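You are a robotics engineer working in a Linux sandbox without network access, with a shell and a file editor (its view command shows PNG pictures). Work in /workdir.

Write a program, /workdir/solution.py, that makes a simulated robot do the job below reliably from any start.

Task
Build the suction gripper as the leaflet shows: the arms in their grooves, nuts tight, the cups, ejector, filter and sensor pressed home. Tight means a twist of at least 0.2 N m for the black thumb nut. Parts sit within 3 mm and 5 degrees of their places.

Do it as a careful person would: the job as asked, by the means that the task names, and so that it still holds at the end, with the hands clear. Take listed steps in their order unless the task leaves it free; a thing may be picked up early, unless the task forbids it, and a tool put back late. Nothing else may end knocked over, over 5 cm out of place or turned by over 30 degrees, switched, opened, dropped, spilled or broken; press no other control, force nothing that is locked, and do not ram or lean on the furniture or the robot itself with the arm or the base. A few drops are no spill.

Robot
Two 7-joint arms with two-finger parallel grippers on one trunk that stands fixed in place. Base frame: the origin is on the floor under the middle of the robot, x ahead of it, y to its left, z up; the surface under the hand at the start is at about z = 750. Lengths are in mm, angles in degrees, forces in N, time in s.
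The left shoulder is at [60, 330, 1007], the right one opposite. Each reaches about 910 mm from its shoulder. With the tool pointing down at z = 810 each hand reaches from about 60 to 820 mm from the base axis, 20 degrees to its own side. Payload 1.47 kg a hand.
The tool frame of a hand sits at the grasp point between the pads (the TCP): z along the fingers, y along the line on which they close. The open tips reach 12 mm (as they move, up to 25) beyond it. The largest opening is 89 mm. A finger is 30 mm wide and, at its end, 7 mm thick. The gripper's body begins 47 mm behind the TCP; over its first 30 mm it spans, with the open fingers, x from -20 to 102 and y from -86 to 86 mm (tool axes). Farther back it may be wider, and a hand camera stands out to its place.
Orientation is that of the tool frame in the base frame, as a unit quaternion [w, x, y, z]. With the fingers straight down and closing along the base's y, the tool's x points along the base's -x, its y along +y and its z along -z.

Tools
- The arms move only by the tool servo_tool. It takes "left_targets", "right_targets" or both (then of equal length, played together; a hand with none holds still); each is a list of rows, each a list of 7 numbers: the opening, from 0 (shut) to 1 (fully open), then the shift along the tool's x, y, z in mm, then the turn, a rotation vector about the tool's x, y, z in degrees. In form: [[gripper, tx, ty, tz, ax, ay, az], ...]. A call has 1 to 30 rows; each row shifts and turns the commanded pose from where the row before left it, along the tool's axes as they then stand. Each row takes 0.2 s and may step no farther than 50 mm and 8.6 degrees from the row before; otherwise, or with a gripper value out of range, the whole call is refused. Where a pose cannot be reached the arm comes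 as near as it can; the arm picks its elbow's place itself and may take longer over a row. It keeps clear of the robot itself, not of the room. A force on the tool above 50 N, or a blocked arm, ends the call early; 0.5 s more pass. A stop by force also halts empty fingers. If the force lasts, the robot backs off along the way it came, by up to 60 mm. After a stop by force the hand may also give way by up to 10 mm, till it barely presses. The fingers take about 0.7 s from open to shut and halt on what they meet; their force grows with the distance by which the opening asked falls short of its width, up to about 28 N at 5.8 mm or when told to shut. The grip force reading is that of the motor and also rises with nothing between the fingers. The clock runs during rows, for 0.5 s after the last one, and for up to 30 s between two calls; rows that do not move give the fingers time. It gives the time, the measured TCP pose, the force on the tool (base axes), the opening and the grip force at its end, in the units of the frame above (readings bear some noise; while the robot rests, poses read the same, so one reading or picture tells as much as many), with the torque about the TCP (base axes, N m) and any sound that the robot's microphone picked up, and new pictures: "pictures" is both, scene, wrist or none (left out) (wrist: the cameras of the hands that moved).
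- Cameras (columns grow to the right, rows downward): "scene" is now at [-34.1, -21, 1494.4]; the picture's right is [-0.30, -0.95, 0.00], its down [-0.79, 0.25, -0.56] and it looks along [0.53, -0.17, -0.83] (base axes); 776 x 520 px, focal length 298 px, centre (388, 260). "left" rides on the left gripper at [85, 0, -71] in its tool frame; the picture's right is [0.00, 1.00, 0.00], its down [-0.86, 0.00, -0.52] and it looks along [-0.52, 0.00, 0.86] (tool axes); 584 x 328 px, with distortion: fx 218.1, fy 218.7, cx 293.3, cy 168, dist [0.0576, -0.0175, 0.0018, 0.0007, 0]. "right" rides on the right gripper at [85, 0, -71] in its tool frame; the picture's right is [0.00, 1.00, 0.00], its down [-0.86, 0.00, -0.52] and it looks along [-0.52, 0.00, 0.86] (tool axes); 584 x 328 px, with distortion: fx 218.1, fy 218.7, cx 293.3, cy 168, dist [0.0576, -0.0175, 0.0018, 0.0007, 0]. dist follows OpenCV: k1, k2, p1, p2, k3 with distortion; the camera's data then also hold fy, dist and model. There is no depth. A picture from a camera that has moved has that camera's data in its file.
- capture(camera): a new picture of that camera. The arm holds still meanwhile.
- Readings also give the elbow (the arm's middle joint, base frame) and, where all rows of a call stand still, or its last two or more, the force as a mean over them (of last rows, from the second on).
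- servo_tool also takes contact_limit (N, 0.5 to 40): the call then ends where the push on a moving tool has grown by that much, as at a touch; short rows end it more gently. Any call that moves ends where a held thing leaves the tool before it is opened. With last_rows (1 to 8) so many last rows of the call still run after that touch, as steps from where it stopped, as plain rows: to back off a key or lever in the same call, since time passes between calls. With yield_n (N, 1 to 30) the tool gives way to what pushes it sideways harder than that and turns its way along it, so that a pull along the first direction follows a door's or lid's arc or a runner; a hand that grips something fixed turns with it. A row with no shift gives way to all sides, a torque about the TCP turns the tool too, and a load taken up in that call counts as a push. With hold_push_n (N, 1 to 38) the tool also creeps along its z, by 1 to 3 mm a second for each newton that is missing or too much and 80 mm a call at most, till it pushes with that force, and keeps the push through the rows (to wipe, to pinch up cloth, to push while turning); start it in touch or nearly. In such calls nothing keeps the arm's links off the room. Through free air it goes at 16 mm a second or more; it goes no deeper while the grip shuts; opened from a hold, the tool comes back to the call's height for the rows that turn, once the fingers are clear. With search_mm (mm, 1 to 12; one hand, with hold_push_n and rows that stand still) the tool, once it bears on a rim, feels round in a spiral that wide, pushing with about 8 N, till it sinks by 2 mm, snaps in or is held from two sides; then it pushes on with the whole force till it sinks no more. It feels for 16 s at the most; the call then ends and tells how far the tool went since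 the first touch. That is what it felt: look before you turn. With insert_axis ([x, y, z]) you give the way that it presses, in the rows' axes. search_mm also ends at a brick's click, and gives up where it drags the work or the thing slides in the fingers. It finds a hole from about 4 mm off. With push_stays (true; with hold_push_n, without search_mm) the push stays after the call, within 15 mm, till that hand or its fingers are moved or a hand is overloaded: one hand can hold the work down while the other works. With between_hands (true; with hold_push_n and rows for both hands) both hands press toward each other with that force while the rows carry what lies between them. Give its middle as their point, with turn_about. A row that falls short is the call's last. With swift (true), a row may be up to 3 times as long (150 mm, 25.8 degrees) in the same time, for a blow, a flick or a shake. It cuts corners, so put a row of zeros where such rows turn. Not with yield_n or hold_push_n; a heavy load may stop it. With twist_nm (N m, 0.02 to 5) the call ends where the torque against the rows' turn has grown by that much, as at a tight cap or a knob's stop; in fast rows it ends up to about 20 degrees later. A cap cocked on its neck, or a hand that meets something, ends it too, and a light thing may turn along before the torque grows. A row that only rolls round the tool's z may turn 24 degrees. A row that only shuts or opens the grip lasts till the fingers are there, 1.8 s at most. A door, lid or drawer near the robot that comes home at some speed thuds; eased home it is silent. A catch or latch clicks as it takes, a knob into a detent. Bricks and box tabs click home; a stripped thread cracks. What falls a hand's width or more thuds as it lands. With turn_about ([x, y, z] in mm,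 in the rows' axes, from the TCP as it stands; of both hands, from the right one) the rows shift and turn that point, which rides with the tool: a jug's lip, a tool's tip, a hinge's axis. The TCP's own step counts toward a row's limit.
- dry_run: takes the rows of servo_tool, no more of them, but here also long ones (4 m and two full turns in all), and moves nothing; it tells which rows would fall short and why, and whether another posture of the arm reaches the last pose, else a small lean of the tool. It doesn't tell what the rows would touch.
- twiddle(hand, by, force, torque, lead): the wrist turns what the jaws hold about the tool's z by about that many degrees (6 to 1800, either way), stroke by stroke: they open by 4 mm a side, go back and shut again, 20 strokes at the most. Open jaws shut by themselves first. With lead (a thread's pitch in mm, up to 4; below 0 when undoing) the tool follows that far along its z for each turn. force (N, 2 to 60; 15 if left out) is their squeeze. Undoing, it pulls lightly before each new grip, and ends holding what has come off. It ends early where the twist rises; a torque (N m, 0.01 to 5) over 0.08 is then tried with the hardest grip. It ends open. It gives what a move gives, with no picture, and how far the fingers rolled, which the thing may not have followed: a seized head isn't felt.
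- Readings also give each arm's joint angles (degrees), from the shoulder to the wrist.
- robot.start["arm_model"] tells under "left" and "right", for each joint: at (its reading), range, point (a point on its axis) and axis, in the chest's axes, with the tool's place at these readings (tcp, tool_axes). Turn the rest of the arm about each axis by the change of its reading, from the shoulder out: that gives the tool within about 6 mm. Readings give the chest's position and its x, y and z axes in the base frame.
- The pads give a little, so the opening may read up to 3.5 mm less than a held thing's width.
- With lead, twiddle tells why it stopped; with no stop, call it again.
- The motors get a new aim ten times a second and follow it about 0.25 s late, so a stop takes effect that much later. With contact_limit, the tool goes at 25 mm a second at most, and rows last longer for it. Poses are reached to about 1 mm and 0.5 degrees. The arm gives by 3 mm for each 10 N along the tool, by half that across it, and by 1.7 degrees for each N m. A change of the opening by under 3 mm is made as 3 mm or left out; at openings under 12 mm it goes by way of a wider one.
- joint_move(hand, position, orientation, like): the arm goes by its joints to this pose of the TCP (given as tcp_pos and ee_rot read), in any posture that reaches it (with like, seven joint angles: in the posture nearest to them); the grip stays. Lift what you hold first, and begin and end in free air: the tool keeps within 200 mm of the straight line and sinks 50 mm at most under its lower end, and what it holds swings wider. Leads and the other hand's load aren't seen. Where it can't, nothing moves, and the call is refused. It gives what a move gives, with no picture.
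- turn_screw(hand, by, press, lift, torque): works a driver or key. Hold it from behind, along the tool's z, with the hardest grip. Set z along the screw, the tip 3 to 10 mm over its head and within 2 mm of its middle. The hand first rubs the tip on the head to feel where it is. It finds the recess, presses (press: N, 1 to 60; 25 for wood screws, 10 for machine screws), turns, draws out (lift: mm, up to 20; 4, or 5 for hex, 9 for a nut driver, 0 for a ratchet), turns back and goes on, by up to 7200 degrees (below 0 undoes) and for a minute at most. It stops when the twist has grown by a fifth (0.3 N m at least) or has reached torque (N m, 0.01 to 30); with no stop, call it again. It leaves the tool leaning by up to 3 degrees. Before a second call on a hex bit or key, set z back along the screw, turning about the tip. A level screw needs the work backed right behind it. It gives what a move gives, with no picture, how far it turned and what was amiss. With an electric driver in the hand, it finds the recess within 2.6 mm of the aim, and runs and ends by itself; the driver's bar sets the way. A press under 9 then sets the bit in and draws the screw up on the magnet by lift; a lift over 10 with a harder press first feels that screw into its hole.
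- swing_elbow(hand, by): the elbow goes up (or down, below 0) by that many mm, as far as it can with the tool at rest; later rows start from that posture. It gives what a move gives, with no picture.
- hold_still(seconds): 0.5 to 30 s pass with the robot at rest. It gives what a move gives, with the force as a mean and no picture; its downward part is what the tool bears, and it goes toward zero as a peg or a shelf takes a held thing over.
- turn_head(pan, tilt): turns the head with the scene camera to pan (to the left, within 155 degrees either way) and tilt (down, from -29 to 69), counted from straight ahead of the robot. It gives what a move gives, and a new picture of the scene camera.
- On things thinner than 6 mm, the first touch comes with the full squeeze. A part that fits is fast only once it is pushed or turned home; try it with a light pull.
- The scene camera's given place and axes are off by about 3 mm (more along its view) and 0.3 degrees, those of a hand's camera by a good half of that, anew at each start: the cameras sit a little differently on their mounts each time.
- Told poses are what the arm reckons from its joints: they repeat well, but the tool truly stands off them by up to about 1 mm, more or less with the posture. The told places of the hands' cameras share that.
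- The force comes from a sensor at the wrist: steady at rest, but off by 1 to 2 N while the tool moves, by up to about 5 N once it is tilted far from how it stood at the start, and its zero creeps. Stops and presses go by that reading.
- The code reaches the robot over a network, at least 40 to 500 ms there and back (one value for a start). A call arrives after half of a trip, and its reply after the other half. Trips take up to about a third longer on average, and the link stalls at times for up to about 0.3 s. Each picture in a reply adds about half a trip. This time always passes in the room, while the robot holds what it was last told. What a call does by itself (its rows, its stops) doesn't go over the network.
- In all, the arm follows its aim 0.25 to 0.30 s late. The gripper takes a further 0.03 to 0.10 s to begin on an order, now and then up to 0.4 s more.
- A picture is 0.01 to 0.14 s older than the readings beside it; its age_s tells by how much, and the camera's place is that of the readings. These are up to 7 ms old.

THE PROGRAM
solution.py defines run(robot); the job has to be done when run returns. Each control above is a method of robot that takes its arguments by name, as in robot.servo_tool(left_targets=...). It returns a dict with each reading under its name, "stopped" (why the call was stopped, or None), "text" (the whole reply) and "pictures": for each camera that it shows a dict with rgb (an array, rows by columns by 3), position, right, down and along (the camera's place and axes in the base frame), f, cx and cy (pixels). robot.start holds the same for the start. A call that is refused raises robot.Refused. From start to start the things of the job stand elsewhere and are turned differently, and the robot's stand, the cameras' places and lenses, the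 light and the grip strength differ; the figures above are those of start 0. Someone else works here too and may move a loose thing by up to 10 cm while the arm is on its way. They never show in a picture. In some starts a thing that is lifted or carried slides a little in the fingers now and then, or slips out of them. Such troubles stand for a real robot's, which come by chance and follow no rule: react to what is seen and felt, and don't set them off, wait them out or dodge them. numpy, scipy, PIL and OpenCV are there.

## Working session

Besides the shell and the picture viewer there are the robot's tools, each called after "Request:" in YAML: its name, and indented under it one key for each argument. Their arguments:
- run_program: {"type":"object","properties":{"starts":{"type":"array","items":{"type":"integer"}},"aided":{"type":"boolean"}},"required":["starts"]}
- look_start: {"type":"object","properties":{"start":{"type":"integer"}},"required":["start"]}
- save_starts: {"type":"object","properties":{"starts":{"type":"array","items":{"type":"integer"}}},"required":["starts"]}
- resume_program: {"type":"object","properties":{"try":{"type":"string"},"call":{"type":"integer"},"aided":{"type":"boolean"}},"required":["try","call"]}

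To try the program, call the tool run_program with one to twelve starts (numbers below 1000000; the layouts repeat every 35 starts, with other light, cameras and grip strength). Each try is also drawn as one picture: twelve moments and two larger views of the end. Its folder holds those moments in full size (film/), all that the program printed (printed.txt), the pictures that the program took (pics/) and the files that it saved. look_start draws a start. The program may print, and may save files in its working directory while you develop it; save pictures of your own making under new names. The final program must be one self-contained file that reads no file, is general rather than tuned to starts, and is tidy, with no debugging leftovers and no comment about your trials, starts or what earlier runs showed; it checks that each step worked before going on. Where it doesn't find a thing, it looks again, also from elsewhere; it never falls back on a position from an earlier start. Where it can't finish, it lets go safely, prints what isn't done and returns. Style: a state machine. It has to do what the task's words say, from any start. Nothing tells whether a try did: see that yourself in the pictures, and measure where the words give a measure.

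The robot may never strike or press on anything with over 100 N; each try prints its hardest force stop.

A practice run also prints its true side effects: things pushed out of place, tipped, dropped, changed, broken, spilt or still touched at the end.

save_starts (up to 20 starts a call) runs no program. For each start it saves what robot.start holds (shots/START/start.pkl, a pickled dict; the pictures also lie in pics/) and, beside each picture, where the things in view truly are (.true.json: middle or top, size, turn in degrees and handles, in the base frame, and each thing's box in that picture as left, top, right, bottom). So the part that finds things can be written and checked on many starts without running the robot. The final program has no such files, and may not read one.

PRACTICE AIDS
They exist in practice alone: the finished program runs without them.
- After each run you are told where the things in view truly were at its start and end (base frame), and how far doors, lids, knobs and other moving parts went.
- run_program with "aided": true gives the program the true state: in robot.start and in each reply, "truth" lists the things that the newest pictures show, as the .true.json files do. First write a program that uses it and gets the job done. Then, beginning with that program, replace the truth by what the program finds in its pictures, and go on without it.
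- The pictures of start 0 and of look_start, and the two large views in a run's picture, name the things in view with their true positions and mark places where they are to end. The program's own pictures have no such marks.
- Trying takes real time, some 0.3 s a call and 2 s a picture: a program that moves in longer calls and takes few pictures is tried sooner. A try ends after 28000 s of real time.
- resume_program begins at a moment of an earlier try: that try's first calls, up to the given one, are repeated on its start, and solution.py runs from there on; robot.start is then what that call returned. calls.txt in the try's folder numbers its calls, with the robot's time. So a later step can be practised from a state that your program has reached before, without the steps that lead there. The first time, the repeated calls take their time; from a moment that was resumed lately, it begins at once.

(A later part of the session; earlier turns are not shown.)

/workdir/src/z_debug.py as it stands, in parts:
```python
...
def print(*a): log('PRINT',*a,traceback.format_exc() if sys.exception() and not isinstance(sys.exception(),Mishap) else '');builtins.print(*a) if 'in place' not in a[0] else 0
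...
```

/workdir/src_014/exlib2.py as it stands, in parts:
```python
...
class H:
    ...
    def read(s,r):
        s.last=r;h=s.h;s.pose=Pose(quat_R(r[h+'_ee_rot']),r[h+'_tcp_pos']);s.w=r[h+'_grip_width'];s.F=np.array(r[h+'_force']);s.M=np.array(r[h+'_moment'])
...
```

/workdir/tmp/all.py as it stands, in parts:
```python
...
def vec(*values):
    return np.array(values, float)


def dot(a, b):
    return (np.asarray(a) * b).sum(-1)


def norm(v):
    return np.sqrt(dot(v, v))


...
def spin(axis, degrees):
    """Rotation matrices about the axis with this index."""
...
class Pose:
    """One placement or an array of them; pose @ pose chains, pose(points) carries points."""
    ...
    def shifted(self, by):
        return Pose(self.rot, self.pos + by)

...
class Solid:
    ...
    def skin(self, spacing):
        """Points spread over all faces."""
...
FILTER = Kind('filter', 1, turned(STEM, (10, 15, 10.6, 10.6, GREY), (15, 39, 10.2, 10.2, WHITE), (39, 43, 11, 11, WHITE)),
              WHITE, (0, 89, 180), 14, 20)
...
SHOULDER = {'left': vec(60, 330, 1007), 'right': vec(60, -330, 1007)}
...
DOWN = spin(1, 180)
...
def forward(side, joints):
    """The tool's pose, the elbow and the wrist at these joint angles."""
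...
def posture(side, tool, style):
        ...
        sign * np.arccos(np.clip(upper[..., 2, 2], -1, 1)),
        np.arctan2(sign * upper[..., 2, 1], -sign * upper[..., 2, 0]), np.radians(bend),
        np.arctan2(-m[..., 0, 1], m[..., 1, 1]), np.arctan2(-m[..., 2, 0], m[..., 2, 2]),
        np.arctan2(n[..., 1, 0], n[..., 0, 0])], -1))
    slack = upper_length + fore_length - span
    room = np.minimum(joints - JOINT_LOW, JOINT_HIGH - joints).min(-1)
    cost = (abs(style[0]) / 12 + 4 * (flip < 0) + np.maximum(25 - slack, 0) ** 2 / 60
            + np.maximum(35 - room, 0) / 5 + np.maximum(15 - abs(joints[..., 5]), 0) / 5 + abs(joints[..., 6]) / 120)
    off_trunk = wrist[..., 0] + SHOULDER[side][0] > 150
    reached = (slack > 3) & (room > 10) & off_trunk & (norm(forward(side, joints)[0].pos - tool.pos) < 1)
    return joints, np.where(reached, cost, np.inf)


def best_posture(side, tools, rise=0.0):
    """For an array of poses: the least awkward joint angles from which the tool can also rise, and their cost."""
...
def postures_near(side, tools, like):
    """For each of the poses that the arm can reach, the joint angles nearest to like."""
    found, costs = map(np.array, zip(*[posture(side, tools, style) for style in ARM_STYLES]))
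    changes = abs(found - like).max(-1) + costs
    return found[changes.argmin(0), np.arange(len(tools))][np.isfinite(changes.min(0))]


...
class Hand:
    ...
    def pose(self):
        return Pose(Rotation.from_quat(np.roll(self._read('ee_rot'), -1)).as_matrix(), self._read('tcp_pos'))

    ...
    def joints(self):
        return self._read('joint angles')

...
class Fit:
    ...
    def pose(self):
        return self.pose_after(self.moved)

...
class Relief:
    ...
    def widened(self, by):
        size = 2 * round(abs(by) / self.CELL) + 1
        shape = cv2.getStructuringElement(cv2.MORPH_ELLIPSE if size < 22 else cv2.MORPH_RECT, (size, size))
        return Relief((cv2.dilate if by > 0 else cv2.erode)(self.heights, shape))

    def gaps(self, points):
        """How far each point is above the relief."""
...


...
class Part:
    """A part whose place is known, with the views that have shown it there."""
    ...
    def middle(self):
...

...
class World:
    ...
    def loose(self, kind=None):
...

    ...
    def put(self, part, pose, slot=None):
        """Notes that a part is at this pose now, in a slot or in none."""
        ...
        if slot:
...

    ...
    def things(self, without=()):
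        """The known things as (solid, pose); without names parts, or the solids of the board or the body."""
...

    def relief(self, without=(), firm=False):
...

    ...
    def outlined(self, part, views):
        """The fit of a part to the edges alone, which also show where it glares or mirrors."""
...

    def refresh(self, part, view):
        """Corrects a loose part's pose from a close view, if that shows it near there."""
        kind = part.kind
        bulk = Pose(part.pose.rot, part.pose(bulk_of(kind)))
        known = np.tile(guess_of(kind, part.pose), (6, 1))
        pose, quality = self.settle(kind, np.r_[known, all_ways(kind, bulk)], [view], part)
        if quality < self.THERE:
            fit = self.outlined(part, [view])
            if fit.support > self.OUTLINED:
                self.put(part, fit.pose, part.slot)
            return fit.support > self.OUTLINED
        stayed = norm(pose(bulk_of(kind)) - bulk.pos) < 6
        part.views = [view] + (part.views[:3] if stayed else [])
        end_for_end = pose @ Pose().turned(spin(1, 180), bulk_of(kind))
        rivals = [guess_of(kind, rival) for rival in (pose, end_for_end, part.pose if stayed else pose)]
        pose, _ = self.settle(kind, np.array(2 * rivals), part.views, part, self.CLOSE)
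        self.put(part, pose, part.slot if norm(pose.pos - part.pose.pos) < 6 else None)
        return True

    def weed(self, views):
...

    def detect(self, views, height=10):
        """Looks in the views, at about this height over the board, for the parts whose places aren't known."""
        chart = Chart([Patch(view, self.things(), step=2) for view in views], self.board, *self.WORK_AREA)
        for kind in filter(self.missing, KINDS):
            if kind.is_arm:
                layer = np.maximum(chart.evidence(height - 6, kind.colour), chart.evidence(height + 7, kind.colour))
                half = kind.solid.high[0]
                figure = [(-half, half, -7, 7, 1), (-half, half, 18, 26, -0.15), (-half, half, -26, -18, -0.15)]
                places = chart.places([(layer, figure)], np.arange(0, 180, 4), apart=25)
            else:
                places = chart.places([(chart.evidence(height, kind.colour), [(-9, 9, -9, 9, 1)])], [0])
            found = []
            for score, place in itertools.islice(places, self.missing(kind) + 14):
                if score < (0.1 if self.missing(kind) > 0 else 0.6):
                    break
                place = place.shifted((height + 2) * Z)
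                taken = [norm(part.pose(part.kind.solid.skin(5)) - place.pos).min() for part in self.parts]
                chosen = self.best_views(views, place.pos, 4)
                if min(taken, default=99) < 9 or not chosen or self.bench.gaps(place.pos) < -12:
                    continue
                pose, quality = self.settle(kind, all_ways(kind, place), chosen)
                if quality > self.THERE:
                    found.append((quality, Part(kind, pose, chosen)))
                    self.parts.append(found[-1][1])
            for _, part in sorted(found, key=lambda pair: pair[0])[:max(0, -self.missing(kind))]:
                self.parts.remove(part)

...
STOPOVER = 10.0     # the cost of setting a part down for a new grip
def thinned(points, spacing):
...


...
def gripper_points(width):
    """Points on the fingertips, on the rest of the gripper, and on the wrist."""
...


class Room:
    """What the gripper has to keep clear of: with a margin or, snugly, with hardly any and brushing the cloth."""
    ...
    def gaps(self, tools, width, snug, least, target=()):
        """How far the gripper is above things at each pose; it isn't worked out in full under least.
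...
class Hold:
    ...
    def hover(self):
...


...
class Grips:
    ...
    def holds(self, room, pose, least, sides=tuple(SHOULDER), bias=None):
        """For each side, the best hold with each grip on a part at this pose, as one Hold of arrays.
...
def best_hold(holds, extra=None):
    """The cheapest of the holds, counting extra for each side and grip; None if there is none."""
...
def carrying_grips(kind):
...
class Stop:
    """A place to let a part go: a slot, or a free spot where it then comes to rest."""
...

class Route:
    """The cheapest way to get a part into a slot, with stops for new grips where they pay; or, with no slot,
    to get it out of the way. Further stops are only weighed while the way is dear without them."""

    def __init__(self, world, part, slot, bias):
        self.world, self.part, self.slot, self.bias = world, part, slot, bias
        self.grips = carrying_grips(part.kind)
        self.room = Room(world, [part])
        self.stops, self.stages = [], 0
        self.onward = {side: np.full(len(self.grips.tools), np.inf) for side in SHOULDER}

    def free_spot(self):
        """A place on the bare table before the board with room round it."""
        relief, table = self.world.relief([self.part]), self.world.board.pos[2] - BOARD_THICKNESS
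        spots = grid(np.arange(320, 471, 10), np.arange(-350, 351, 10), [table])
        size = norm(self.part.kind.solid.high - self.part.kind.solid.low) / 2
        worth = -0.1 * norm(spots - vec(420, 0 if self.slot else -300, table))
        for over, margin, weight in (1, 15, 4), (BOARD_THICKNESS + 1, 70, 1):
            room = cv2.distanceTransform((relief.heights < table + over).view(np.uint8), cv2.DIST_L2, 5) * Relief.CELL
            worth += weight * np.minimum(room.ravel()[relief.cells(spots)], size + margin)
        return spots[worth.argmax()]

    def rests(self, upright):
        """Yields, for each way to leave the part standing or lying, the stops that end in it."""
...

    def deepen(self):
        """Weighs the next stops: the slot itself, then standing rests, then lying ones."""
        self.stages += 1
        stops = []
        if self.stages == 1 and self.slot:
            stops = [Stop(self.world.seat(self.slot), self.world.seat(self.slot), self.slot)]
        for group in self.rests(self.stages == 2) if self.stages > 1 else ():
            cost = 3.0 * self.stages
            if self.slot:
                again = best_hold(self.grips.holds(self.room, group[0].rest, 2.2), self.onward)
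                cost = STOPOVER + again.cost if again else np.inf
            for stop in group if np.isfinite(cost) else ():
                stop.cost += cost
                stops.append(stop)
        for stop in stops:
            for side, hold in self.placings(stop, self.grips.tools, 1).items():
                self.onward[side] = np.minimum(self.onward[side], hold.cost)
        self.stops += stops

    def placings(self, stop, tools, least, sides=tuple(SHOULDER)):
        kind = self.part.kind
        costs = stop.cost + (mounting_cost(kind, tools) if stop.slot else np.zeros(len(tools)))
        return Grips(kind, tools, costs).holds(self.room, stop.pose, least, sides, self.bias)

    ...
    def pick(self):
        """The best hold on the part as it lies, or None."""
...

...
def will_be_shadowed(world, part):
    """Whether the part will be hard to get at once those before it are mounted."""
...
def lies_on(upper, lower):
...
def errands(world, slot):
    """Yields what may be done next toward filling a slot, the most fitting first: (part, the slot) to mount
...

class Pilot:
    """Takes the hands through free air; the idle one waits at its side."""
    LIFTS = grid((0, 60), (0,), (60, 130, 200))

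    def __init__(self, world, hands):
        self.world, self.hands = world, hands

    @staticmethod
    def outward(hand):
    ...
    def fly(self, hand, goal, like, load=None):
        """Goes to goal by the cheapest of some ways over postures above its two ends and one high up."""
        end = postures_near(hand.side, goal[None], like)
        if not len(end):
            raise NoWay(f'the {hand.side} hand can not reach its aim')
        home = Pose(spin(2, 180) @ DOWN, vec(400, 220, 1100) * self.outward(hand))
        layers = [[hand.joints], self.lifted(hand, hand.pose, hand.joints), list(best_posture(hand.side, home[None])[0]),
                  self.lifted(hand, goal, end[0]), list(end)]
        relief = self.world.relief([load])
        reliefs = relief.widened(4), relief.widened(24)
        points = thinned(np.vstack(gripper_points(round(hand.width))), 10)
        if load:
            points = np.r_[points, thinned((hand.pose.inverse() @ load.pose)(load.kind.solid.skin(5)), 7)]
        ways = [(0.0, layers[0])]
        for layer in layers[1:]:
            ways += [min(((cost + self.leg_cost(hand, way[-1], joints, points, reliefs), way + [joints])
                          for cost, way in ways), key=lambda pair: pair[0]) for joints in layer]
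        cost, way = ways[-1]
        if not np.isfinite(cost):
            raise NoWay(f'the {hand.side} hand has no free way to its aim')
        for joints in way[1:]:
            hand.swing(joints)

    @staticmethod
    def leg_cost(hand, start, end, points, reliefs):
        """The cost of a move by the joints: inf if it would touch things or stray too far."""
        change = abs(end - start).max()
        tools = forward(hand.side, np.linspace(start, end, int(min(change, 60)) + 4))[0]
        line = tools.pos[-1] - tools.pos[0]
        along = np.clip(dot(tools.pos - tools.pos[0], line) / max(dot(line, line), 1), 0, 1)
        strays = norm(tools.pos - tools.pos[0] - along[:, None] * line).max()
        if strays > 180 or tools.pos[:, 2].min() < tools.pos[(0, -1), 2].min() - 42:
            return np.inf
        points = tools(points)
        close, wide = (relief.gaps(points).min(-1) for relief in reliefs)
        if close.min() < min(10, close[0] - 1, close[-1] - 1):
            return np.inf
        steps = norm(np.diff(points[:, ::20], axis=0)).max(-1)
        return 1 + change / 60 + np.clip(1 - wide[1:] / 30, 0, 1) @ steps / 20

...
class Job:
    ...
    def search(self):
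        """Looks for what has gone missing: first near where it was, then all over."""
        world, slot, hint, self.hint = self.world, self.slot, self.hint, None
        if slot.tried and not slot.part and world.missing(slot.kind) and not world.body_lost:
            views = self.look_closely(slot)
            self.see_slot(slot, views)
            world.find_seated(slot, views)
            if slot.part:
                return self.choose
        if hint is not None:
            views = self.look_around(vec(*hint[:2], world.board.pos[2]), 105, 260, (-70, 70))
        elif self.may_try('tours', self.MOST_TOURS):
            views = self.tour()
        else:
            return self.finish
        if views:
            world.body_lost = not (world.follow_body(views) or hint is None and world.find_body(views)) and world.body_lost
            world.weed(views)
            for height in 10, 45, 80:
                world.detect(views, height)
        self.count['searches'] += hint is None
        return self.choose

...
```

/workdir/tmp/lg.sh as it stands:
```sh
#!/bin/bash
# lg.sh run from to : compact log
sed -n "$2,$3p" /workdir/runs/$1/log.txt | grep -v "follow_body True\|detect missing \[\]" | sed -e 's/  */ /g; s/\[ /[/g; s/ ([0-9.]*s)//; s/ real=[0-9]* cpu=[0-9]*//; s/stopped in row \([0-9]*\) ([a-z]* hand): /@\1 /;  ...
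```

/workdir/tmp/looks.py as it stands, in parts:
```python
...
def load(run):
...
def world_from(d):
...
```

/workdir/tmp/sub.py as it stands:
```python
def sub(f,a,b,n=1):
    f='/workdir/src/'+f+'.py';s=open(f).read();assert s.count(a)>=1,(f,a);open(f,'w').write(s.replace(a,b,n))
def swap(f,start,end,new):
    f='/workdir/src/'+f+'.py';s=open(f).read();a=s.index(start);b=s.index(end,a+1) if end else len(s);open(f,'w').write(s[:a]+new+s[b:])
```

```bash
cd /workdir && python - <<'E'
exec(open('/workdir/tmp/sub.py').read())
sub('c_hands',"""    off_trunk = wrist[..., 0] + SHOULDER[side][0] > 150
""","""    ahead, aside, _ = np.moveaxis((wrist + SHOULDER[side]) * np.sign(SHOULDER[side]), -1, 0)
    off_trunk = ahead > 150 + 0.3 * np.maximum(130 - aside, 0)
""")
sub('e_world',"""    def refresh(self, part, view):""","""    def stands_out(self, part, views, least):
        \"\"\"Whether a part has a vivid colour, or this share of its edges shows: cloth and shadows can look like the others.\"\"\"
        return part.kind.colour in (BLUE, ORANGE, RED, GREEN) or self.outlined(part, views).support > least

    def refresh(self, part, view):""")
sub('e_world',"""        self.put(part, pose, part.slot if norm(pose.pos - part.pose.pos) < 6 else None)
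        return True
""","""        self.put(part, pose, part.slot if norm(pose.pos - part.pose.pos) < 6 else None)
        return self.stands_out(part, [view], 0.27)
""")
sub('e_world',"""    def detect(self, views, height=10):
        \"\"\"Looks in the views, at about this height over the board, for the parts whose places aren't known.\"\"\"""",
"""    def detect(self, views, height=10, leniency=0):
        \"\"\"Looks in the views, at about this height over the board, for the parts whose places aren't known.\"\"\"""")
sub('e_world',"""                if quality > self.THERE:
                    found.append((quality, Part(kind, pose, chosen)))
                    self.parts.append(found[-1][1])
""","""                part = Part(kind, pose, chosen)
                if quality > self.THERE and self.stands_out(part, chosen, 0.5 - leniency):
                    found.append((quality, part))
                    self.parts.append(part)
""")
sub('g_job',"""                world.detect(views, height)
""","""                world.detect(views, height, 0.04 * max(self.count['tours'] - 3, 0))
""")
E
grep -n "no free way" runs/01[45]_*/log.txt | head; n=$(grep -n "no free way" runs/014_start13/log.txt | head -1 | cut -d: -f1); tmp/lg.sh 014_start13 $((n-14)) $((n+12)); ls runs/014_start13/state_6*; cat tmp/plan.py | head -30
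```

```text
runs/014_start13/log.txt:1119:PRINT the right hand has no free way to its aim. 
runs/014_start13/log.txt:1126:PRINT the right hand has no free way to its aim. 
runs/014_start13/log.txt:1133:PRINT the right hand has no free way to its aim. 
runs/014_start13/log.txt:1140:PRINT the right hand has no free way to its aim. 
runs/014_start13/log.txt:1147:PRINT the right hand has no free way to its aim. 
runs/014_start13/log.txt:1154:PRINT the right hand has no free way to its aim. 
runs/014_start13/log.txt:1161:PRINT the right hand has no free way to its aim. 
runs/014_start13/log.txt:1187:PRINT the right hand has no free way to its aim. 
runs/014_start13/log.txt:1194:PRINT the right hand has no free way to its aim. 
runs/014_start13/log.txt:1201:PRINT the right hand has no free way to its aim. 
 trace filter q1.7 est [566.9 -390.2 784.8] tilt 6.9 yaw 13.6 | true err [-12.1 -4.2 -16.2] tilt 80 yaw 54.0
 #617 r n5 d[-20.7 -4.8 10.2] T2.4 p [538.5 -395. 834.1] F [-1.6 0.7 -3.1] w 21.6 
 line_up off 16.19
 #618 look 143
 trace filter q1.6 est [550.8 -393.1 803.7] tilt 22.4 yaw 12.8 | true err [-10.2 -3.1 -8.3] tilt 87 yaw 84.0
 #619 r n4 d[-12.8 -3.8 -13.9] T2.2 p [527.2 -398.5 818.1] F [-2.7 0.8 -4.2] w 21.6 
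 line_up off 13.03
 #620 r n10 d[0. 0. -13.8] T2.8 p [527.4 -398.8 804.2] F [-2.6 0.8 -4.5] w 21.6 
 #621 r n1 d[0. 0. 0.] T1.3 p [527.5 -398.8 803.2] F [-2.3 1. -4.2] w 44.5 
 #622 r n5 d[-0.1 0.3 15. ] T1.8 p [527.6 -398.1 818.7] F [-2.7 0.9 -4.2] w 44.5 
 #623 r n8 d[-0.2 0.9 40. ] T2.5 p [527.5 -397.6 858.5] F [-2.4 1. -3.9] w 44.5 
CHOOSE t=1597 call=623
 pick filter [550.3 -394. 782.2] -> filter stages 1: right c6.7 lean 0 alpha 0 roll -0 open 44 at [550.3 -394. 802.7]
APPROACH t=1597 call=623
PRINT the right hand has no free way to its aim. 
RECOVER t=1597 call=623
 #624 r n6 d[-0.1 0.4 15. ] T3.0 p [527.1 -397.5 873.9] F [-2.7 1.5 -4.4] w 44.5 
 #625 r n9 d[-0.2 1. 40. ] T2.7 p [527.1 -396.4 914.3] F [-2.5 0.9 -4.3] w 44.5 
CHOOSE t=1603 call=625
 pick filter [550.3 -394. 782.2] -> filter stages 1: right c7.1 lean 0 alpha 0 roll -0 open 44 at [550.3 -394. 802.7]
APPROACH t=1603 call=625
PRINT the right hand has no free way to its aim. 
RECOVER t=1603 call=625
 #626 r n6 d[-0.1 0.4 15. ] T3.2 p [526.7 -396.4 929.7] F [-2.4 1.2 -4.2] w 44.5 
 #627 r n9 d[-0.2 1. 40. ] T2.7 p [526.7 -395. 970.2] F [-2.6 0.9 -4.1] w 44.5 
CHOOSE t=1608 call=627
 pick filter [550.3 -394. 782.2] -> filter stages 1: right c7.6 lean 0 alpha 0 roll 0 open 44 at [550.3 -394. 802.7]
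runs/014_start13/state_62.pkl
runs/014_start13/state_623.pkl
runs/014_start13/state_625.pkl
runs/014_start13/state_627.pkl
runs/014_start13/state_629.pkl
runs/014_start13/state_631.pkl
runs/014_start13/state_633.pkl
runs/014_start13/state_635.pkl
runs/014_start13/state_637.pkl
runs/014_start13/state_649.pkl
runs/014_start13/state_651.pkl
runs/014_start13/state_653.pkl
runs/014_start13/state_655.pkl
runs/014_start13/state_66.pkl
# offline planning on the 35 layouts with truth
exec(open('tmp/off.py').read())
def world_of(s,rng):
    W=World();W.board=W.body=Pose(pos=(*BODIES[s],758));W.leaflet=W.board.shifted(vec(185,0,-8))@LEAFLET_LEAN;W.lay_out()
    for t in TRUTH0[s]:
        if t['name'] not in KIND_OF: continue
        k=KIND_OF[t['name']];c=t['centre']
        if k.is_arm: g=(*c,t['yaw']+90,0,t['tilt']*rng.choice((-1,1))) if t['tilt']>16 else (*c,t['yaw']+90,0,0)
        else: g=(*c,t['yaw']+90*rng.integers(4),t['tilt'],0)
        p=tumbled(k,np.array(g,float));gap=W.floor.gaps(p(k.solid.skin(2))).min()
        W.parts.append(Part(k,p.shifted(max(0,-gap)*Z)))
    return W
def say(h,kind):
    g=h.grip;return '%s lean%2.0f a%3.0f op%2.0f c%4.1f'%(h.side[0],angle(h.tool.axis,-Z),angle(g.axis,-Z),h.opening,h.cost)
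if __name__=='__main__':
  t0=time.time()
  for k in KINDS: print(k.name,len(carrying_grips(k).tools),end='; ')
  print([len(p) for p in gripper_points(40)],time.time()-t0)
  for s in eval(sys.argv[1]):
    rng=np.random.default_rng(s+int(sys.argv[2]) if len(sys.argv)>2 else s);W=world_of(s,rng);print('layout',s,BODIES[s])
    for slot in W.slots[:int(os.environ.get("UPTO",15))]:
        if not W.loose(slot.kind): continue
        t0=time.time();out=['%-28s'%slot.name];worst=0
        for hop in range(7):
            for part,goal in errands(W,slot):
                R=Route(W,part,goal,None);h=R.pick()
                if h: break
                out.append('(none %s)'%part.middle.round())
            if not h: out.append('NO PICK');worst=99;W.put(W.loose(slot.kind)[0],W.seat(slot),slot);break
            worst=max(worst,h.cost+(0 if goal else 50))
```

```bash
cd /workdir && cat > tmp/t15.py <<'E'
exec(open('/workdir/tmp/off.py').read());exec(open('/workdir/tmp/looks.py').read())
d=pickle.load(open('runs/014_start13/state_627.pkl','rb'));w=world_from(d);p=w.loose(FILTER)[0]
h=Route(w,p,w.slots[13],None).pick();print(h.cost,h.tool.pos,h.tool.rot)
pts=thinned(np.vstack(gripper_points(44)),10);R=w.relief([None]).widened(4)
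for up in 0,10,20,40,60,100,200:
    print(up,[R.gaps(h.hover.shifted(vec(dx,dy,up))(pts)).min().round() for dx,dy in ((0,0),(5,0),(-5,0),(0,5),(0,-5))])
end=postures_near('right',h.hover[None],h.joints);print(end)
E
python tmp/t15.py
```

```text
1.7197256954770652 [ 550.27 -394.04  802.75] [[ 0.97 -0.26 -0.  ]
 [-0.26 -0.97  0.  ]
 [-0.   -0.   -1.  ]]
0 [np.float64(76.0), np.float64(76.0), np.float64(76.0), np.float64(76.0), np.float64(76.0)]
10 [np.float64(86.0), np.float64(86.0), np.float64(86.0), np.float64(86.0), np.float64(86.0)]
20 [np.float64(96.0), np.float64(96.0), np.float64(96.0), np.float64(96.0), np.float64(96.0)]
40 [np.float64(116.0), np.float64(116.0), np.float64(116.0), np.float64(116.0), np.float64(116.0)]
60 [np.float64(136.0), np.float64(136.0), np.float64(136.0), np.float64(136.0), np.float64(136.0)]
100 [np.float64(176.0), np.float64(176.0), np.float64(176.0), np.float64(176.0), np.float64(176.0)]
200 [np.float64(276.0), np.float64(276.0), np.float64(276.0), np.float64(276.0), np.float64(276.0)]
[[ -7.46  12.62   0.   120.37   0.04  47.05   7.51]]
```

```bash
cd /workdir && cat > tmp/t16.py <<'E'
exec(open('/workdir/tmp/off.py').read());exec(open('/workdir/tmp/looks.py').read())
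d=pickle.load(open('runs/014_start13/state_627.pkl','rb'));w=world_from(d);rng=np.random.default_rng(1)
class H:
    side='right';width=44
    def swing(s,j): s.n+=1
    @property
    def pose(s): return forward('right',s.joints)[0]
def rand():
    while True:
        t=Pose(spin(2,rng.uniform(0,360))@spin(1,rng.uniform(0,60))@spin(2,rng.uniform(0,360))@DOWN,vec(rng.uniform(350,750),rng.uniform(-450,150),rng.uniform(850,930)))
        j,c=best_posture('right',t[None])
        if c[0]<10 and Room(w,[]).gaps(t[None],44,False,20)[0]>20: return t,j[0]
bad=0;N=[];t0=time.time()
for i in range(120):
    h=H();h.n=0;h.joints=rand()[1];g,j=rand()
    try: Pilot(w,{}).fly(h,g,j);N.append(h.n)
    except NoWay: bad+=1;print(h.joints.round(),j.round())
print(bad,np.bincount(N),time.time()-t0)
E
python tmp/t16.py; grep -n "^ *62[0-3]\b" runs/014_start13/calls.txt | cut -c1-200 | head -3; grep -n "joint_move" runs/014_start13/calls.txt | awk -F: '$1<625' | tail -2 | cut -c1-400
```

```text
[ 29.  30.   0.  98.  33.  20. -58.] [ -49.    9.    0.  131. -137.  -65.  -18.]
[ -17.    9.    0.  146. -115.  -53.  -34.] [  8.  -8.  -0. 140.  26.  56.  75.]
[   3.   22.    0.  127. -128.  -56.  -26.] [ 69.  26. -67. 112.  32.  88. 145.]
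3 [ 0 55 54  8] 22.193844079971313
620:620 1591.3 s servo_tool
621:621 1592.6 s servo_tool
622:622 1594.4 s servo_tool
608:608 1568.7 s joint_move
609:609 1571.1 s joint_move
```

```bash
cd /workdir && python - <<'E'
exec(open('/workdir/tmp/sub.py').read())
sub('f_plan',"""        for joints in way[1:]:
            hand.swing(joints)

    @staticmethod
    def leg_cost(hand, start, end, points, reliefs):
        \"\"\"The cost of a move by the joints: inf if it would touch things or stray too far.\"\"\"
        change = abs(end - start).max()
        tools = forward(hand.side, np.linspace(start, end, int(min(change, 60)) + 4))[0]
        line = tools.pos[-1] - tools.pos[0]
        along = np.clip(dot(tools.pos - tools.pos[0], line) / max(dot(line, line), 1), 0, 1)
        strays = norm(tools.pos - tools.pos[0] - along[:, None] * line).max()
        if strays > 180 or tools.pos[:, 2].min() < tools.pos[(0, -1), 2].min() - 42:
            return np.inf
        points = tools(points)
        close, wide = (relief.gaps(points).min(-1) for relief in reliefs)
        if close.min() < min(10, close[0] - 1, close[-1] - 1):
            return np.inf
        steps = norm(np.diff(points[:, ::20], axis=0)).max(-1)
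        return 1 + change / 60 + np.clip(1 - wide[1:] / 30, 0, 1) @ steps / 20""",
"""        for start, end in itertools.pairwise(way):
            for joints in np.linspace(start, end, 6 if self.strays(hand, start, end) else 2)[1:]:
                hand.swing(joints)

    @staticmethod
    def strays(hand, start, end):
        \"\"\"Whether the tool would swing too wide or too low for a single move by the joints.\"\"\"
        path = forward(hand.side, np.linspace(start, end, 20))[0].pos
        line = path[-1] - path[0]
        along = np.clip(dot(path - path[0], line) / max(dot(line, line), 1), 0, 1)
        return norm(path - path[0] - along[:, None] * line).max() > 180 or path[:, 2].min() < path[(0, -1), 2].min() - 42

    def leg_cost(self, hand, start, end, points, reliefs):
        \"\"\"The cost of a move by the joints: inf if it would touch things.\"\"\"
        change = abs(end - start).max()
        points = forward(hand.side, np.linspace(start, end, int(min(change, 60)) + 4))[0](points)
        close, wide = (relief.gaps(points).min(-1) for relief in reliefs)
        if close.min() < min(10, close[0] - 1, close[-1] - 1):
            return np.inf
        steps = norm(np.diff(points[:, ::20], axis=0)).max(-1)
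        return 1 + 20 * self.strays(hand, start, end) + change / 60 + np.clip(1 - wide[1:] / 30, 0, 1) @ steps / 20""")
swap('f_plan','class Route:','    def free_spot(','''class Route:
    """The cheapest way to get a part into a slot, with stops for new grips where they pay; or, if it has to wait,
    to put it aside for that. Further stops are only weighed while the way is dear without them."""

    def __init__(self, world, part, slot, bias):
        self.world, self.part, self.bias = world, part, bias
        self.waits = part.kind is not slot.kind
        self.slot = next(other for other in world.slots if other.kind is part.kind and not other.part)
        self.grips = carrying_grips(part.kind)
        self.room = Room(world, [part])
        self.stops, self.stages = [], 0
        # For each side and grip, the cost from this grasp on, and from a later one on.
        self.onward, self.later = ({side: np.full(len(self.grips.tools), np.inf) for side in SHOULDER} for _ in range(2))

''')
swap('f_plan','    def deepen(self):','    def placings(','''    def deepen(self):
        """Weighs the next stops: the slot itself, then standing rests, then lying ones."""
        self.stages += 1
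        seat = self.world.seat(self.slot)
        stops = [Stop(seat, seat, self.slot)] if self.stages == 1 else []
        for group in self.rests(self.stages == 2) if self.stages > 1 else ():
            again = best_hold(self.grips.holds(self.room, group[0].rest, 2.2), self.later)
            for stop in group if again else ():
                stop.cost += STOPOVER + again.cost
                stops.append(stop)
        allowed = self.stages > 1 or not self.waits
        for stop in stops:
            for side, hold in self.placings(stop, self.grips.tools, 1).items():
                self.later[side] = np.minimum(self.later[side], hold.cost)
                if allowed:
                    self.onward[side] = np.minimum(self.onward[side], hold.cost)
        self.stops += stops * allowed

''')
sub('f_plan',"vec(420, 0 if self.slot else -300, table)","vec(420, -300 if self.waits else 0, table)")
E
grep -n "errands" src/*.py tmp/*.py | head; grep -n "Route(" src/*.py tmp/mock.py; python tmp/t16.py
```

```text
src/f_plan.py:350:def errands(world, slot):
src/g_job.py:331:        for self.part, goal in errands(world, slot):
tmp/all.py:1770:def errands(world, slot):
tmp/all.py:2185:        for self.part, goal in errands(world, slot):
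tmp/plan.py:25:            for part,goal in errands(W,slot):
src/g_job.py:332:            self.route = Route(world, self.part, goal, self.bias)
0 [ 0 55 54  8  0  0  3] 22.821327686309814
```

```bash
cd /workdir && python - <<'E'
exec(open('/workdir/tmp/sub.py').read())
swap('f_plan','def errands(world, slot):','class Pilot:','''def errands(world, slot):
    """Yields the parts that may be taken next toward filling a slot, the most fitting first: those that are to be
    saved from being built over, those that lie on a wanted one, the wanted ones, and their neighbours."""
    loose = sorted(world.loose(), key=lambda part: -part.middle[1])
    for part in loose:
        part.stays_free = part.stays_free or not will_be_shadowed(world, part)
        if not part.stays_free:
            yield part
    wanted = [part for part in loose if part.kind is slot.kind]
    for part in wanted:
        yield from (other for other in loose if other is not part and lies_on(other, part))
        yield part
    for part in wanted:
        distances = {other: norm(other.pose(other.kind.solid.skin(5)) - part.middle).min() for other in loose}
        yield from (other for other in sorted(loose, key=distances.get) if other not in wanted and distances[other] < 90)


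''')
sub('g_job',"""        for self.part, goal in errands(world, slot):
            self.route = Route(world, self.part, goal, self.bias)""","""        for self.part in errands(world, slot):
            self.route = Route(world, self.part, slot, self.bias)""")
s=open('tmp/plan.py').read()
s=s.replace("for part,goal in errands(W,slot):\n                R=Route(W,part,goal,None);h=R.pick()","for part in errands(W,slot):\n                R=Route(W,part,slot,None);h=R.pick();goal=not R.waits")
open('tmp/plan.py','w').write(s)
E
sed -n 28,50p tmp/plan.py; (python tmp/plan.py 'range(0,35,2)' > tmp/a.txt 2>&1 & python tmp/plan.py 'range(1,35,2)' > tmp/b.txt 2>&1; wait); cat tmp/a.txt tmp/b.txt | cut -c1-250 | grep -v "^layout" | wc -l
```

```text
                out.append('(none %s)'%part.middle.round())
            if not h: out.append('NO PICK');worst=99;W.put(W.loose(slot.kind)[0],W.seat(slot),slot);break
            worst=max(worst,h.cost+(0 if goal else 50))
            r=R.place(h.side,h.grip)
            if not r: out.append('NO PLACE');worst=99;W.put(W.loose(slot.kind)[0],W.seat(slot),slot);break
            stop,p=r;out.append(('' if goal else 'ASIDE '+part.kind.name)+' %s t%d '%(part.middle.round().astype(int),angle(part.pose.axis,Z))+say(h,part.kind)+' -> %s %2.0f'%('slot' if stop.slot is slot else 'sock' if stop.slot else 'rest%d'%angle(stop.pose.axis,Z),angle(p.tool.axis,-Z)))
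            W.put(part,stop.rest,stop.slot)
            if stop.slot is slot: break
        part=slot.part;room=Room(W,[part])
        if slot.kind is NUT or slot.kind in FITTINGS:
            h=best_hold((turning_grips() if slot.kind is NUT else pressing_grips(slot.kind)).holds(room,part.pose,1))
            out.append('F '+('%s%.0f'%(h.side[0],angle(h.tool.axis,-Z)) if h else 'NONE'));worst=max(worst,(h.cost*2 if h else 99))
        if worst>float(os.environ.get('MINC',0)): print('  ',' |'.join(out),'%.0fs'%(time.time()-t0),flush=True)
Still running in the background as job /tmp/bash_jobs.1000/f125d8b62c38 (pid 8079).
```

```bash
cd /workdir && for f in runs/01[3-6]_*/log.txt; do awk -v f=$f '/^[A-Z_]+  t=/{st=$1} /^ +pick /{pk=$0} /left the tool/{sub(/^ +/,"",pk); split(pk,a," -> "); print f, NR, st, a[1], "|", $0}' $f; done | sed -e 's/runs.//; s/.log.txt//; s/  */ /g; s/stopped in row.*//' | cut -c1-190
```

```text
013_start14 72 CARRY pick long arm [723.7 229. 781.1] | #55 joint l T2.1 p [ 600.7 30.2 1035.7] F [-1.3 -0.9 0.5] w 0.0 stopped (left hand): the held thing left the tool
013_start14 73 CARRY pick long arm [723.7 229. 781.1] | PRINT the left arm was stopped on its way: stopped (left hand): the held thing left the tool; the commanded pose is now the measured o
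013_start4 140 MOUNT pick long arm [655.4 200. 789. ] | #87 servo l n22 d[ 0. -0. -31.8] T1.9 p [640.3 -8.8 882.1] F [-0.1 0.2 0.4] w 0.0 
013_start4 261 CARRY pick long arm [547.5 56.3 783.5] | #147 joint l T0.7 p [ 315.8 -140.8 876.4] F [ 0. -0.1 -0.1] w 0.0 heard: thud | stopped (left hand): the held thing left the tool
013_start4 262 CARRY pick long arm [547.5 56.3 783.5] | PRINT the left arm was stopped on its way: stopped (left hand): the held thing left the tool; the commanded pose is now the measured o
014_start13 81 MOUNT pick long arm [655.1 249.7 789.1] | #54 servo l n3 d[-12.6 3.3 -1.6] T1.8 p [639.5 41.7 912.6] F [ 0.1 -0.3 0.7] w 0.0 
014_start20 77 CARRY pick blue cup [ 806.8 -229.2 774.2] | #54 joint r T0.6 p [ 399.9 -220.2 1099.7] F [ 0.3 0.1 -0.3] w 0.0 heard: thud, thud, thud | stopped (right hand): the held thing le
014_start20 78 CARRY pick blue cup [ 806.8 -229.2 774.2] | PRINT the right arm was stopped on its way: stopped (right hand): the held thing left the tool; the commanded pose is now the measu
014_start20 1613 CARRY pick sensor [ 685.1 -192.8 839.1] | #908 joint r T2.9 p [523.5 -65.2 888.2] F [ 0.5 1.2 -0.8] w 0.0 stops so far: 1 | stopped (right hand): the held thing left the too
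014_start20 1614 CARRY pick sensor [ 685.1 -192.8 839.1] | PRINT the right arm was stopped on its way: stopped (right hand): the held thing left the tool; the commanded pose is now the measu
014_start34 81 MOUNT pick long arm [624.4 203.2 789.5] | #55 servo l n4 d[ -0.3 -1.1 -16. ] T2.0 p [638.2 -6.3 895.2] F [ 0.1 -0.2 -0.1] w 0.0 
014_start34 1119 CARRY pick ejector [ 548.3 -380.6 780.5] | #630 joint r T2.1 p [ 642.2 -225.5 986.1] F [-1.3 6.3 2. ] w 0.0 heard: thud | stopped (right hand): the held thing left the tool
014_start34 1120 CARRY pick ejector [ 548.3 -380.6 780.5] | PRINT the right arm was stopped on its way: stopped (right hand): the held thing left the tool; the commanded pose is now the meas
014_start46 142 CARRY pick long arm [319.4 130.7 773.8] | #89 joint r T1.7 p [390.1 126.4 854.6] F [ 3.8 -1.9 2.2] w 0.0 stopped (right hand): the held thing left the tool
014_start46 143 CARRY pick long arm [319.4 130.7 773.8] | PRINT the right arm was stopped on its way: stopped (right hand): the held thing left the tool; the commanded pose is now the measur
015_start20 2214 CARRY pick ejector [419.2 -1.1 773.2] | #1378 joint r T2.0 p [616.2 -65.3 937.5] F [ 1.7 -3.8 0.6] w 0.0 stopped (right hand): the held thing left the tool
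015_start20 2215 CARRY pick ejector [419.2 -1.1 773.2] | PRINT the right arm was stopped on its way: stopped (right hand): the held thing left the tool; the commanded pose is now the measure
015_start20 2774 CARRY pick ejector [421.2 0.1 773.5] | #1724 joint r T1.9 p [554.9 -26.6 903.5] F [ 2.4 -2.9 0.3] w 0.0 stopped (right hand): the held thing left the tool
015_start20 2775 CARRY pick ejector [421.2 0.1 773.5] | PRINT the right arm was stopped on its way: stopped (right hand): the held thing left the tool; the commanded pose is now the measured
015_start26 1763 LAY_DOWN pick ejector [408.5 -14.3 759.1] | #1139 joint l T2.1 p [426. -47.3 859. ] F [-2.4 -1.1 -0.6] w 0.0 stopped (left hand): the held thing left the tool
015_start26 1764 LAY_DOWN pick ejector [408.5 -14.3 759.1] | PRINT the left arm was stopped on its way: stopped (left hand): the held thing left the tool; the commanded pose is now the measu
015_start34 2262 CARRY pick ejector [379.7 9.9 772.9] | #1424 joint l T3.0 p [596.5 -52.9 927.8] F [-0.6 -0.8 1. ] w 0.0 heard: thud | stopped (left hand): the held thing left the tool
015_start34 2263 CARRY pick ejector [379.7 9.9 772.9] | PRINT the left arm was stopped on its way: stopped (left hand): the held thing left the tool; the commanded pose is now the measured o
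015_start58 116 RECOVER pick thumb nut [551.8 177.8 767.5] | #78 servo r n9 d[ 0. 0.5 40. ] T1.3 p [633.5 33.3 936.1] F [-0.3 -0.1 0.8] w 0.0 
```

```bash
cd /workdir; cat tmp/a.txt tmp/b.txt | awk '/^layout/{l=$2} /NO |none|NONE|ASIDE|Trace|Error/{print l":"$0}' | sed 's/  */ /g' | cut -c1-260; cat tmp/a.txt tmp/b.txt | grep -c "sock"; cat tmp/a.txt tmp/b.txt | grep -c rest
```

```text
0: left arm | [707 -22 768] t90 l lean60 a 30 op27 c41.5 -> rest0 30 |ASIDE blue cup [742 -78 774] t0 r lean15 a 15 op52 c18.0 -> rest0 15 |ASIDE blue cup [ 752 -263 774] t0 r lean 0 a 0 op52 c15.9 -> rest0 0 | [655 150 788] t0 l lean15 a 15 op42 c 6.5 -> slot
4: left arm |ASIDE blue cup [750 -77 774] t0 r lean30 a 30 op52 c16.8 -> rest0 30 |ASIDE ejector [ 607 -288 767] t90 r lean60 a 30 op25 c33.7 -> sock 30 | [655 200 788] t0 l lean 0 a 0 op31 c 5.3 -> slot 0 11s
6: left arm |ASIDE blue cup [ 839 -136 766] t0 r lean30 a 30 op52 c24.3 -> rest0 30 |ASIDE blue cup [ 796 -233 774] t0 r lean15 a 15 op52 c23.1 -> rest0 15 |ASIDE ejector [ 642 -333 767] t90 r lean45 a 45 op40 c28.4 -> sock 45 | [728 154 788] t0 l lean15 a 15 
8: left arm |ASIDE blue cup [ 792 -222 766] t0 r lean15 a 15 op52 c16.4 -> rest0 15 | [655 200 788] t0 l lean 0 a 0 op42 c 2.8 -> slot 0 5s
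10: left arm |ASIDE ejector [ 551 -128 767] t90 l lean 0 a 90 op29 c32.5 -> rest90 0 | [723 297 780] t0 l lean15 a 15 op31 c 8.8 -> slot 15 11s
12: left arm |ASIDE blue cup [739 -60 774] t0 r lean15 a 15 op52 c16.3 -> rest0 15 |ASIDE blue cup [ 784 -126 766] t0 r lean15 a 15 op52 c16.2 -> rest0 15 | [655 300 788] t0 l lean 0 a 0 op42 c 2.6 -> slot 0 8s
16: left arm |ASIDE blue cup [540 -13 774] t0 l lean 0 a 0 op52 c14.4 -> rest0 0 | [655 200 788] t0 l lean 0 a 0 op42 c 2.8 -> slot 0 5s
18: left arm |ASIDE blue cup [ 791 -193 766] t0 r lean15 a 15 op52 c16.3 -> rest0 15 |ASIDE blue cup [ 546 -236 774] t0 r lean 0 a 0 op52 c14.7 -> rest0 0 |ASIDE ejector [ 747 -267 767] t90 r lean 0 a 90 op40 c29.9 -> rest90 0 | [653 237 788] t0 l lean 0 a 0 o
20: left arm |ASIDE ejector [ 595 -186 767] t90 r lean45 a 45 op40 c27.7 -> sock 45 |ASIDE blue cup [ 807 -229 774] t0 r lean30 a 30 op52 c23.6 -> rest0 30 | [769 248 780] t0 l lean15 a 15 op31 c 8.8 -> slot 15 8s
22: left arm |ASIDE ejector [ 548 -177 767] t90 r lean 6 a 90 op29 c32.9 -> rest90 6 | [655 150 788] t0 l lean15 a 15 op42 c 6.5 -> slot 15 11s
24: left arm |ASIDE blue cup [739 -20 774] t0 l lean15 a 15 op52 c15.5 -> rest0 15 |ASIDE ejector [ 739 -270 767] t90 r lean 0 a 90 op40 c32.0 -> rest90 6 | [686 233 780] t0 l lean 0 a 0 op42 c 2.7 -> slot 0 11s
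28: left arm |ASIDE ejector [732 -73 767] t90 r lean15 a 75 op40 c29.6 -> rest90 16 | [630 342 783] t27 l lean13 a 15 op42 c26.4 -> rest0 15 | [320 220 772] t0 r lean15 a 15 op42 c 6.6 -> slot 15 13s
32: left arm | [729 48 780] t0 r lean30 a 30 op42 c20.0 -> rest0 30 |(none [ 726. -169. 767.]) | [671 238 788] t0 l lean 0 a 0 op42 c 2.8 -> slot 0 7s
32: right arm |(none [ 726. -169. 767.]) | [320 10 772] t0 r lean 0 a 0 op42 c 2.8 -> slot 0 1s
32: middle arm |(none [ 726. -169. 767.]) | [674 88 776] t90 l lean45 a 45 op42 c22.8 -> rest11 33 |(none [ 726. -169. 767.]) | [340 0 772] t0 r lean 0 a 0 op42 c 2.9 -> slot 0 4s
32: left nut |(none [ 726. -169. 767.]) | [457 128 768] t0 l lean 0 a 0 op49 c 1.5 -> slot 0 |F l0 2s
32: right nut |(none [ 726. -169. 767.]) | [495 -6 768] t0 r lean 0 a 0 op49 c 2.7 -> slot 0 |F r0 2s
32: middle nut |(none [ 726. -169. 767.]) | [491 -58 768] t0 r lean 0 a 0 op49 c 1.7 -> slot 0 |F r0 1s
32: far cup of the left arm |(none [ 726. -169. 767.]) | [ 783 -145 766] t0 r lean15 a 15 op52 c 4.4 -> slot 15 1s
32: near cup of the left arm |(none [ 726. -169. 767.]) | [ 798 -351 766] t0 r lean15 a 15 op52 c 3.3 -> slot 15 2s
32: far cup of the right arm |(none [ 726. -169. 767.]) | [ 648 -474 774] t0 r lean 0 a 0 op52 c 1.5 -> slot 0 2s
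32: near cup of the right arm |(none [ 726. -169. 767.]) | [ 576 -475 774] t0 r lean 0 a 0 op52 c 2.9 -> slot 0 2s
32: far cup of the middle arm |(none [ 726. -169. 767.]) | [ 650 -399 770] t0 r lean 0 a 0 op58 c 2.3 -> slot 0 1s
32: ejector |(none [ 726. -169. 767.]) |NO PICK |F r0 0s
1: left arm |ASIDE blue cup [ 769 -157 774] t0 r lean30 a 30 op52 c16.4 -> rest0 30 | [717 237 780] t0 l lean 0 a 0 op42 c 3.7 -> slot 0 8s
1: near cup of the middle arm |(none [ 577. -505. 762.]) |NO PICK 0s
3: left arm |ASIDE blue cup [750 79 774] t0 l lean15 a 15 op52 c14.8 -> rest0 15 |ASIDE ejector [543 -32 767] t90 r lean60 a 30 op29 c29.5 -> sock 30 | [655 300 788] t0 l lean 0 a 0 op42 c 2.6 -> slot 0 9s
5: left arm |ASIDE ejector [536 43 767] t90 l lean45 a 45 op40 c31.2 -> sock 45 |ASIDE blue cup [753 18 774] t0 l lean15 a 15 op52 c14.9 -> rest0 15 | [642 274 788] t0 l lean 0 a 0 op42 c 2.7 -> slot 0 10s
7: left arm |ASIDE blue cup [757 35 774] t0 l lean15 a 15 op52 c14.8 -> rest0 15 |ASIDE sensor [ 529 -117 770] t90 r lean31 a 60 op46 c33.4 -> sock 60 | [669 299 780] t0 l lean 0 a 0 op27 c 9.7 -> slot 0 10s
11: left arm |ASIDE ejector [ 759 -220 767] t90 r lean 0 a 90 op40 c29.9 -> rest90 6 | [635 273 773] t48 l lean18 a 30 op27 c30.4 -> rest0 30 | [320 170 772] t0 r lean 0 a 0 op42 c 2.9 -> slot 0 12s
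13: left arm |ASIDE blue cup [745 -27 774] t0 l lean15 a 15 op52 c16.1 -> rest0 15 | [655 250 788] t0 l lean 0 a 0 op42 c 2.7 -> slot 0 8s
13: right arm |ASIDE short arm [662 150 787] t54 l lean39 a 15 op42 c22.5 -> rest0 15 | [655 126 788] t0 r lean15 a 15 op27 c20.0 -> slot 15 4s
15: left arm |ASIDE blue cup [ 787 -182 766] t0 r lean15 a 15 op52 c16.2 -> rest0 15 | [626 228 788] t0 l lean 0 a 0 op42 c 2.7 -> slot 0 4s
17: left arm |ASIDE blue cup [793 -23 766] t0 l lean30 a 30 op52 c16.1 -> rest0 30 |ASIDE ejector [ 733 -226 767] t90 r lean 0 a 90 op40 c33.4 -> rest90 6 | [655 200 788] t0 l lean 0 a 0 op31 c 5.3 -> slot 0 12s
19: left arm |ASIDE blue cup [817 -74 771] t155 r lean33 a150 op52 c40.7 -> rest95 55 | [632 395 788] t0 l lean 0 a 0 op31 c 5.2 -> slot 0 9s
21: left arm |ASIDE blue cup [ 795 -173 766] t0 r lean30 a 30 op52 c16.8 -> rest0 30 |ASIDE ejector [ 587 -242 767] t90 r lean45 a 45 op40 c29.2 -> sock 45 | [616 279 788] t0 l lean 0 a 0 op42 c 2.7 -> slot 0 10s
23: left arm |ASIDE ejector [552 -33 767] t90 r lean31 a120 op29 c38.0 -> rest90 31 |ASIDE blue cup [ 792 -116 764] t85 r lean40 a 45 op37 c33.4 -> rest0 45 | [639 289 780] t0 l lean 0 a 0 op42 c 2.8 -> slot 0 11s
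25: left arm |ASIDE blue cup [762 -96 774] t0 l lean30 a 30 op52 c16.4 -> rest0 30 | [633 319 789] t25 l lean26 a 0 op31 c 8.6 -> slot 0 6s
25: ejector |(none [ 855. -252. 759.]) |NO PICK |F l6 0s
27: left arm |ASIDE blue cup [ 754 -162 774] t0 r lean15 a 15 op52 c15.8 -> rest0 15 |ASIDE ejector [ 736 -260 767] t90 r lean 0 a 90 op40 c34.7 -> rest90 6 |ASIDE short arm [671 178 788] t49 r lean34 a 15 op42 c19.1 -> rest0 15 | [655 200 788] t0 l lean 0 a 0
29: left arm |ASIDE blue cup [850 -99 766] t0 r lean30 a 30 op52 c24.8 -> rest0 30 |ASIDE blue cup [ 867 -154 771] t149 r lean35 a120 op52 c39.4 -> rest83 37 |ASIDE ejector [ 760 -279 767] t90 r lean16 a105 op40 c37.0 -> rest102 7 | [717 286 780] t0 l lean 0 a
31: left arm |ASIDE sensor [ 521 -238 770] t90 r lean15 a105 op46 c25.8 -> rest90 15 |ASIDE ejector [ 575 -280 767] t90 r lean60 a 30 op29 c32.4 -> sock 30 | [591 274 772] t48 l lean18 a 30 op27 c31.0 -> rest0 30 | [340 -50 772] t0 l lean 0 a 0 op42 c 3.0 -> s
33: left arm |ASIDE ejector [ 546 -147 767] t90 r lean16 a105 op29 c33.9 -> rest90 15 | [663 269 788] t0 l lean 0 a 0 op42 c 2.7 -> slot 0 11s
33: far cup of the left arm |(none [ 816. -105. 771.]) | [ 789 -267 766] t0 r lean30 a 30 op52 c10.7 -> slot 30 7s
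33: near cup of the left arm |(none [ 816. -105. 771.]) | [ 748 -327 774] t0 r lean 0 a 0 op52 c 1.2 -> slot 0 7s
33: far cup of the right arm |(none [ 816. -105. 771.]) | [ 602 -369 774] t0 r lean 0 a 0 op52 c 2.5 -> slot 0 7s
33: near cup of the right arm |(none [ 816. -105. 771.]) |NO PICK 5s
24
90
```

```bash
cd /workdir && ls runs | tr '\n' ' '; echo; ls runs/*/gt.pkl 2>/dev/null | cut -d/ -f2 | tr '\n' ' '; ls shots | tr '\n' ' '; python - <<'E'
import pickle
T=pickle.load(open('/workdir/tmp/truth0.pkl','rb'));B=pickle.load(open('/workdir/tmp/bodies.pkl','rb'))
for s,n in (1,'orange'),(25,'ejector'),(32,'ejector'),(33,'blue'),(9,'ejector'),(16,'ejector'):
    print(s,B[s],[(t['centre'],t['yaw'],t['tilt']) for t in T[s] if n in t['name']])
E
```

```text
002_start1 004_start8 005_start8 006_start0 006_start1 006_start11 006_start23 007_start26 008_start26 008_start61 009_start131 009_start166 009_start201 009_start26 009_start61 009_start96 010_start122 010_start17 010_start52 010_start87 011_start350 011_start361 011_start363 011_start366 011_start373 011_start382 012_start22 012_start26 013_start0 013_start14 013_start26 013_start4 013_start5 013_start6 013_start8 013_start9 014_start13 014_start16 014_start20 014_start27 014_start30 014_start32 014_start34 014_start35 014_start36 014_start43 014_start46 014_start58 015_start20 015_start22 015_start26 015_start34 015_start43 015_start58 016_start22 016_start26 016_start43 016_start8 mock_0 mock_26 
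011_start350 011_start361 011_start363 011_start366 011_start373 011_start382 0 1 10 11 12 13 14 15 16 17 18 19 2 20 21 22 23 24 25 26 27 28 29 3 30 31 32 33 34 4 5 6 7 8 9 1 [ 640. -120.] [([577.0, -505.0, 762.0], -2.0, 67), ([790.0, -469.0, 762.0], -166.0, 0)]
25 [640. -20.] [([855.0, -252.0, 759.0], -7.0, 90)]
32 [ 640. -120.] [([726.0, -169.0, 767.0], 178.0, 90)]
33 [640. -70.] [([816.0, -105.0, 771.0], -168.0, 156), ([789.0, -267.0, 766.0], -51.0, 0), ([748.0, -327.0, 774.0], 128.0, 0), ([602.0, -369.0, 774.0], 29.0, 0)]
9 [ 640. -120.] [([805.0, -107.0, 759.0], -104.0, 90)]
16 [ 640. -120.] [([801.0, -316.0, 759.0], 104.0, 90)]
```

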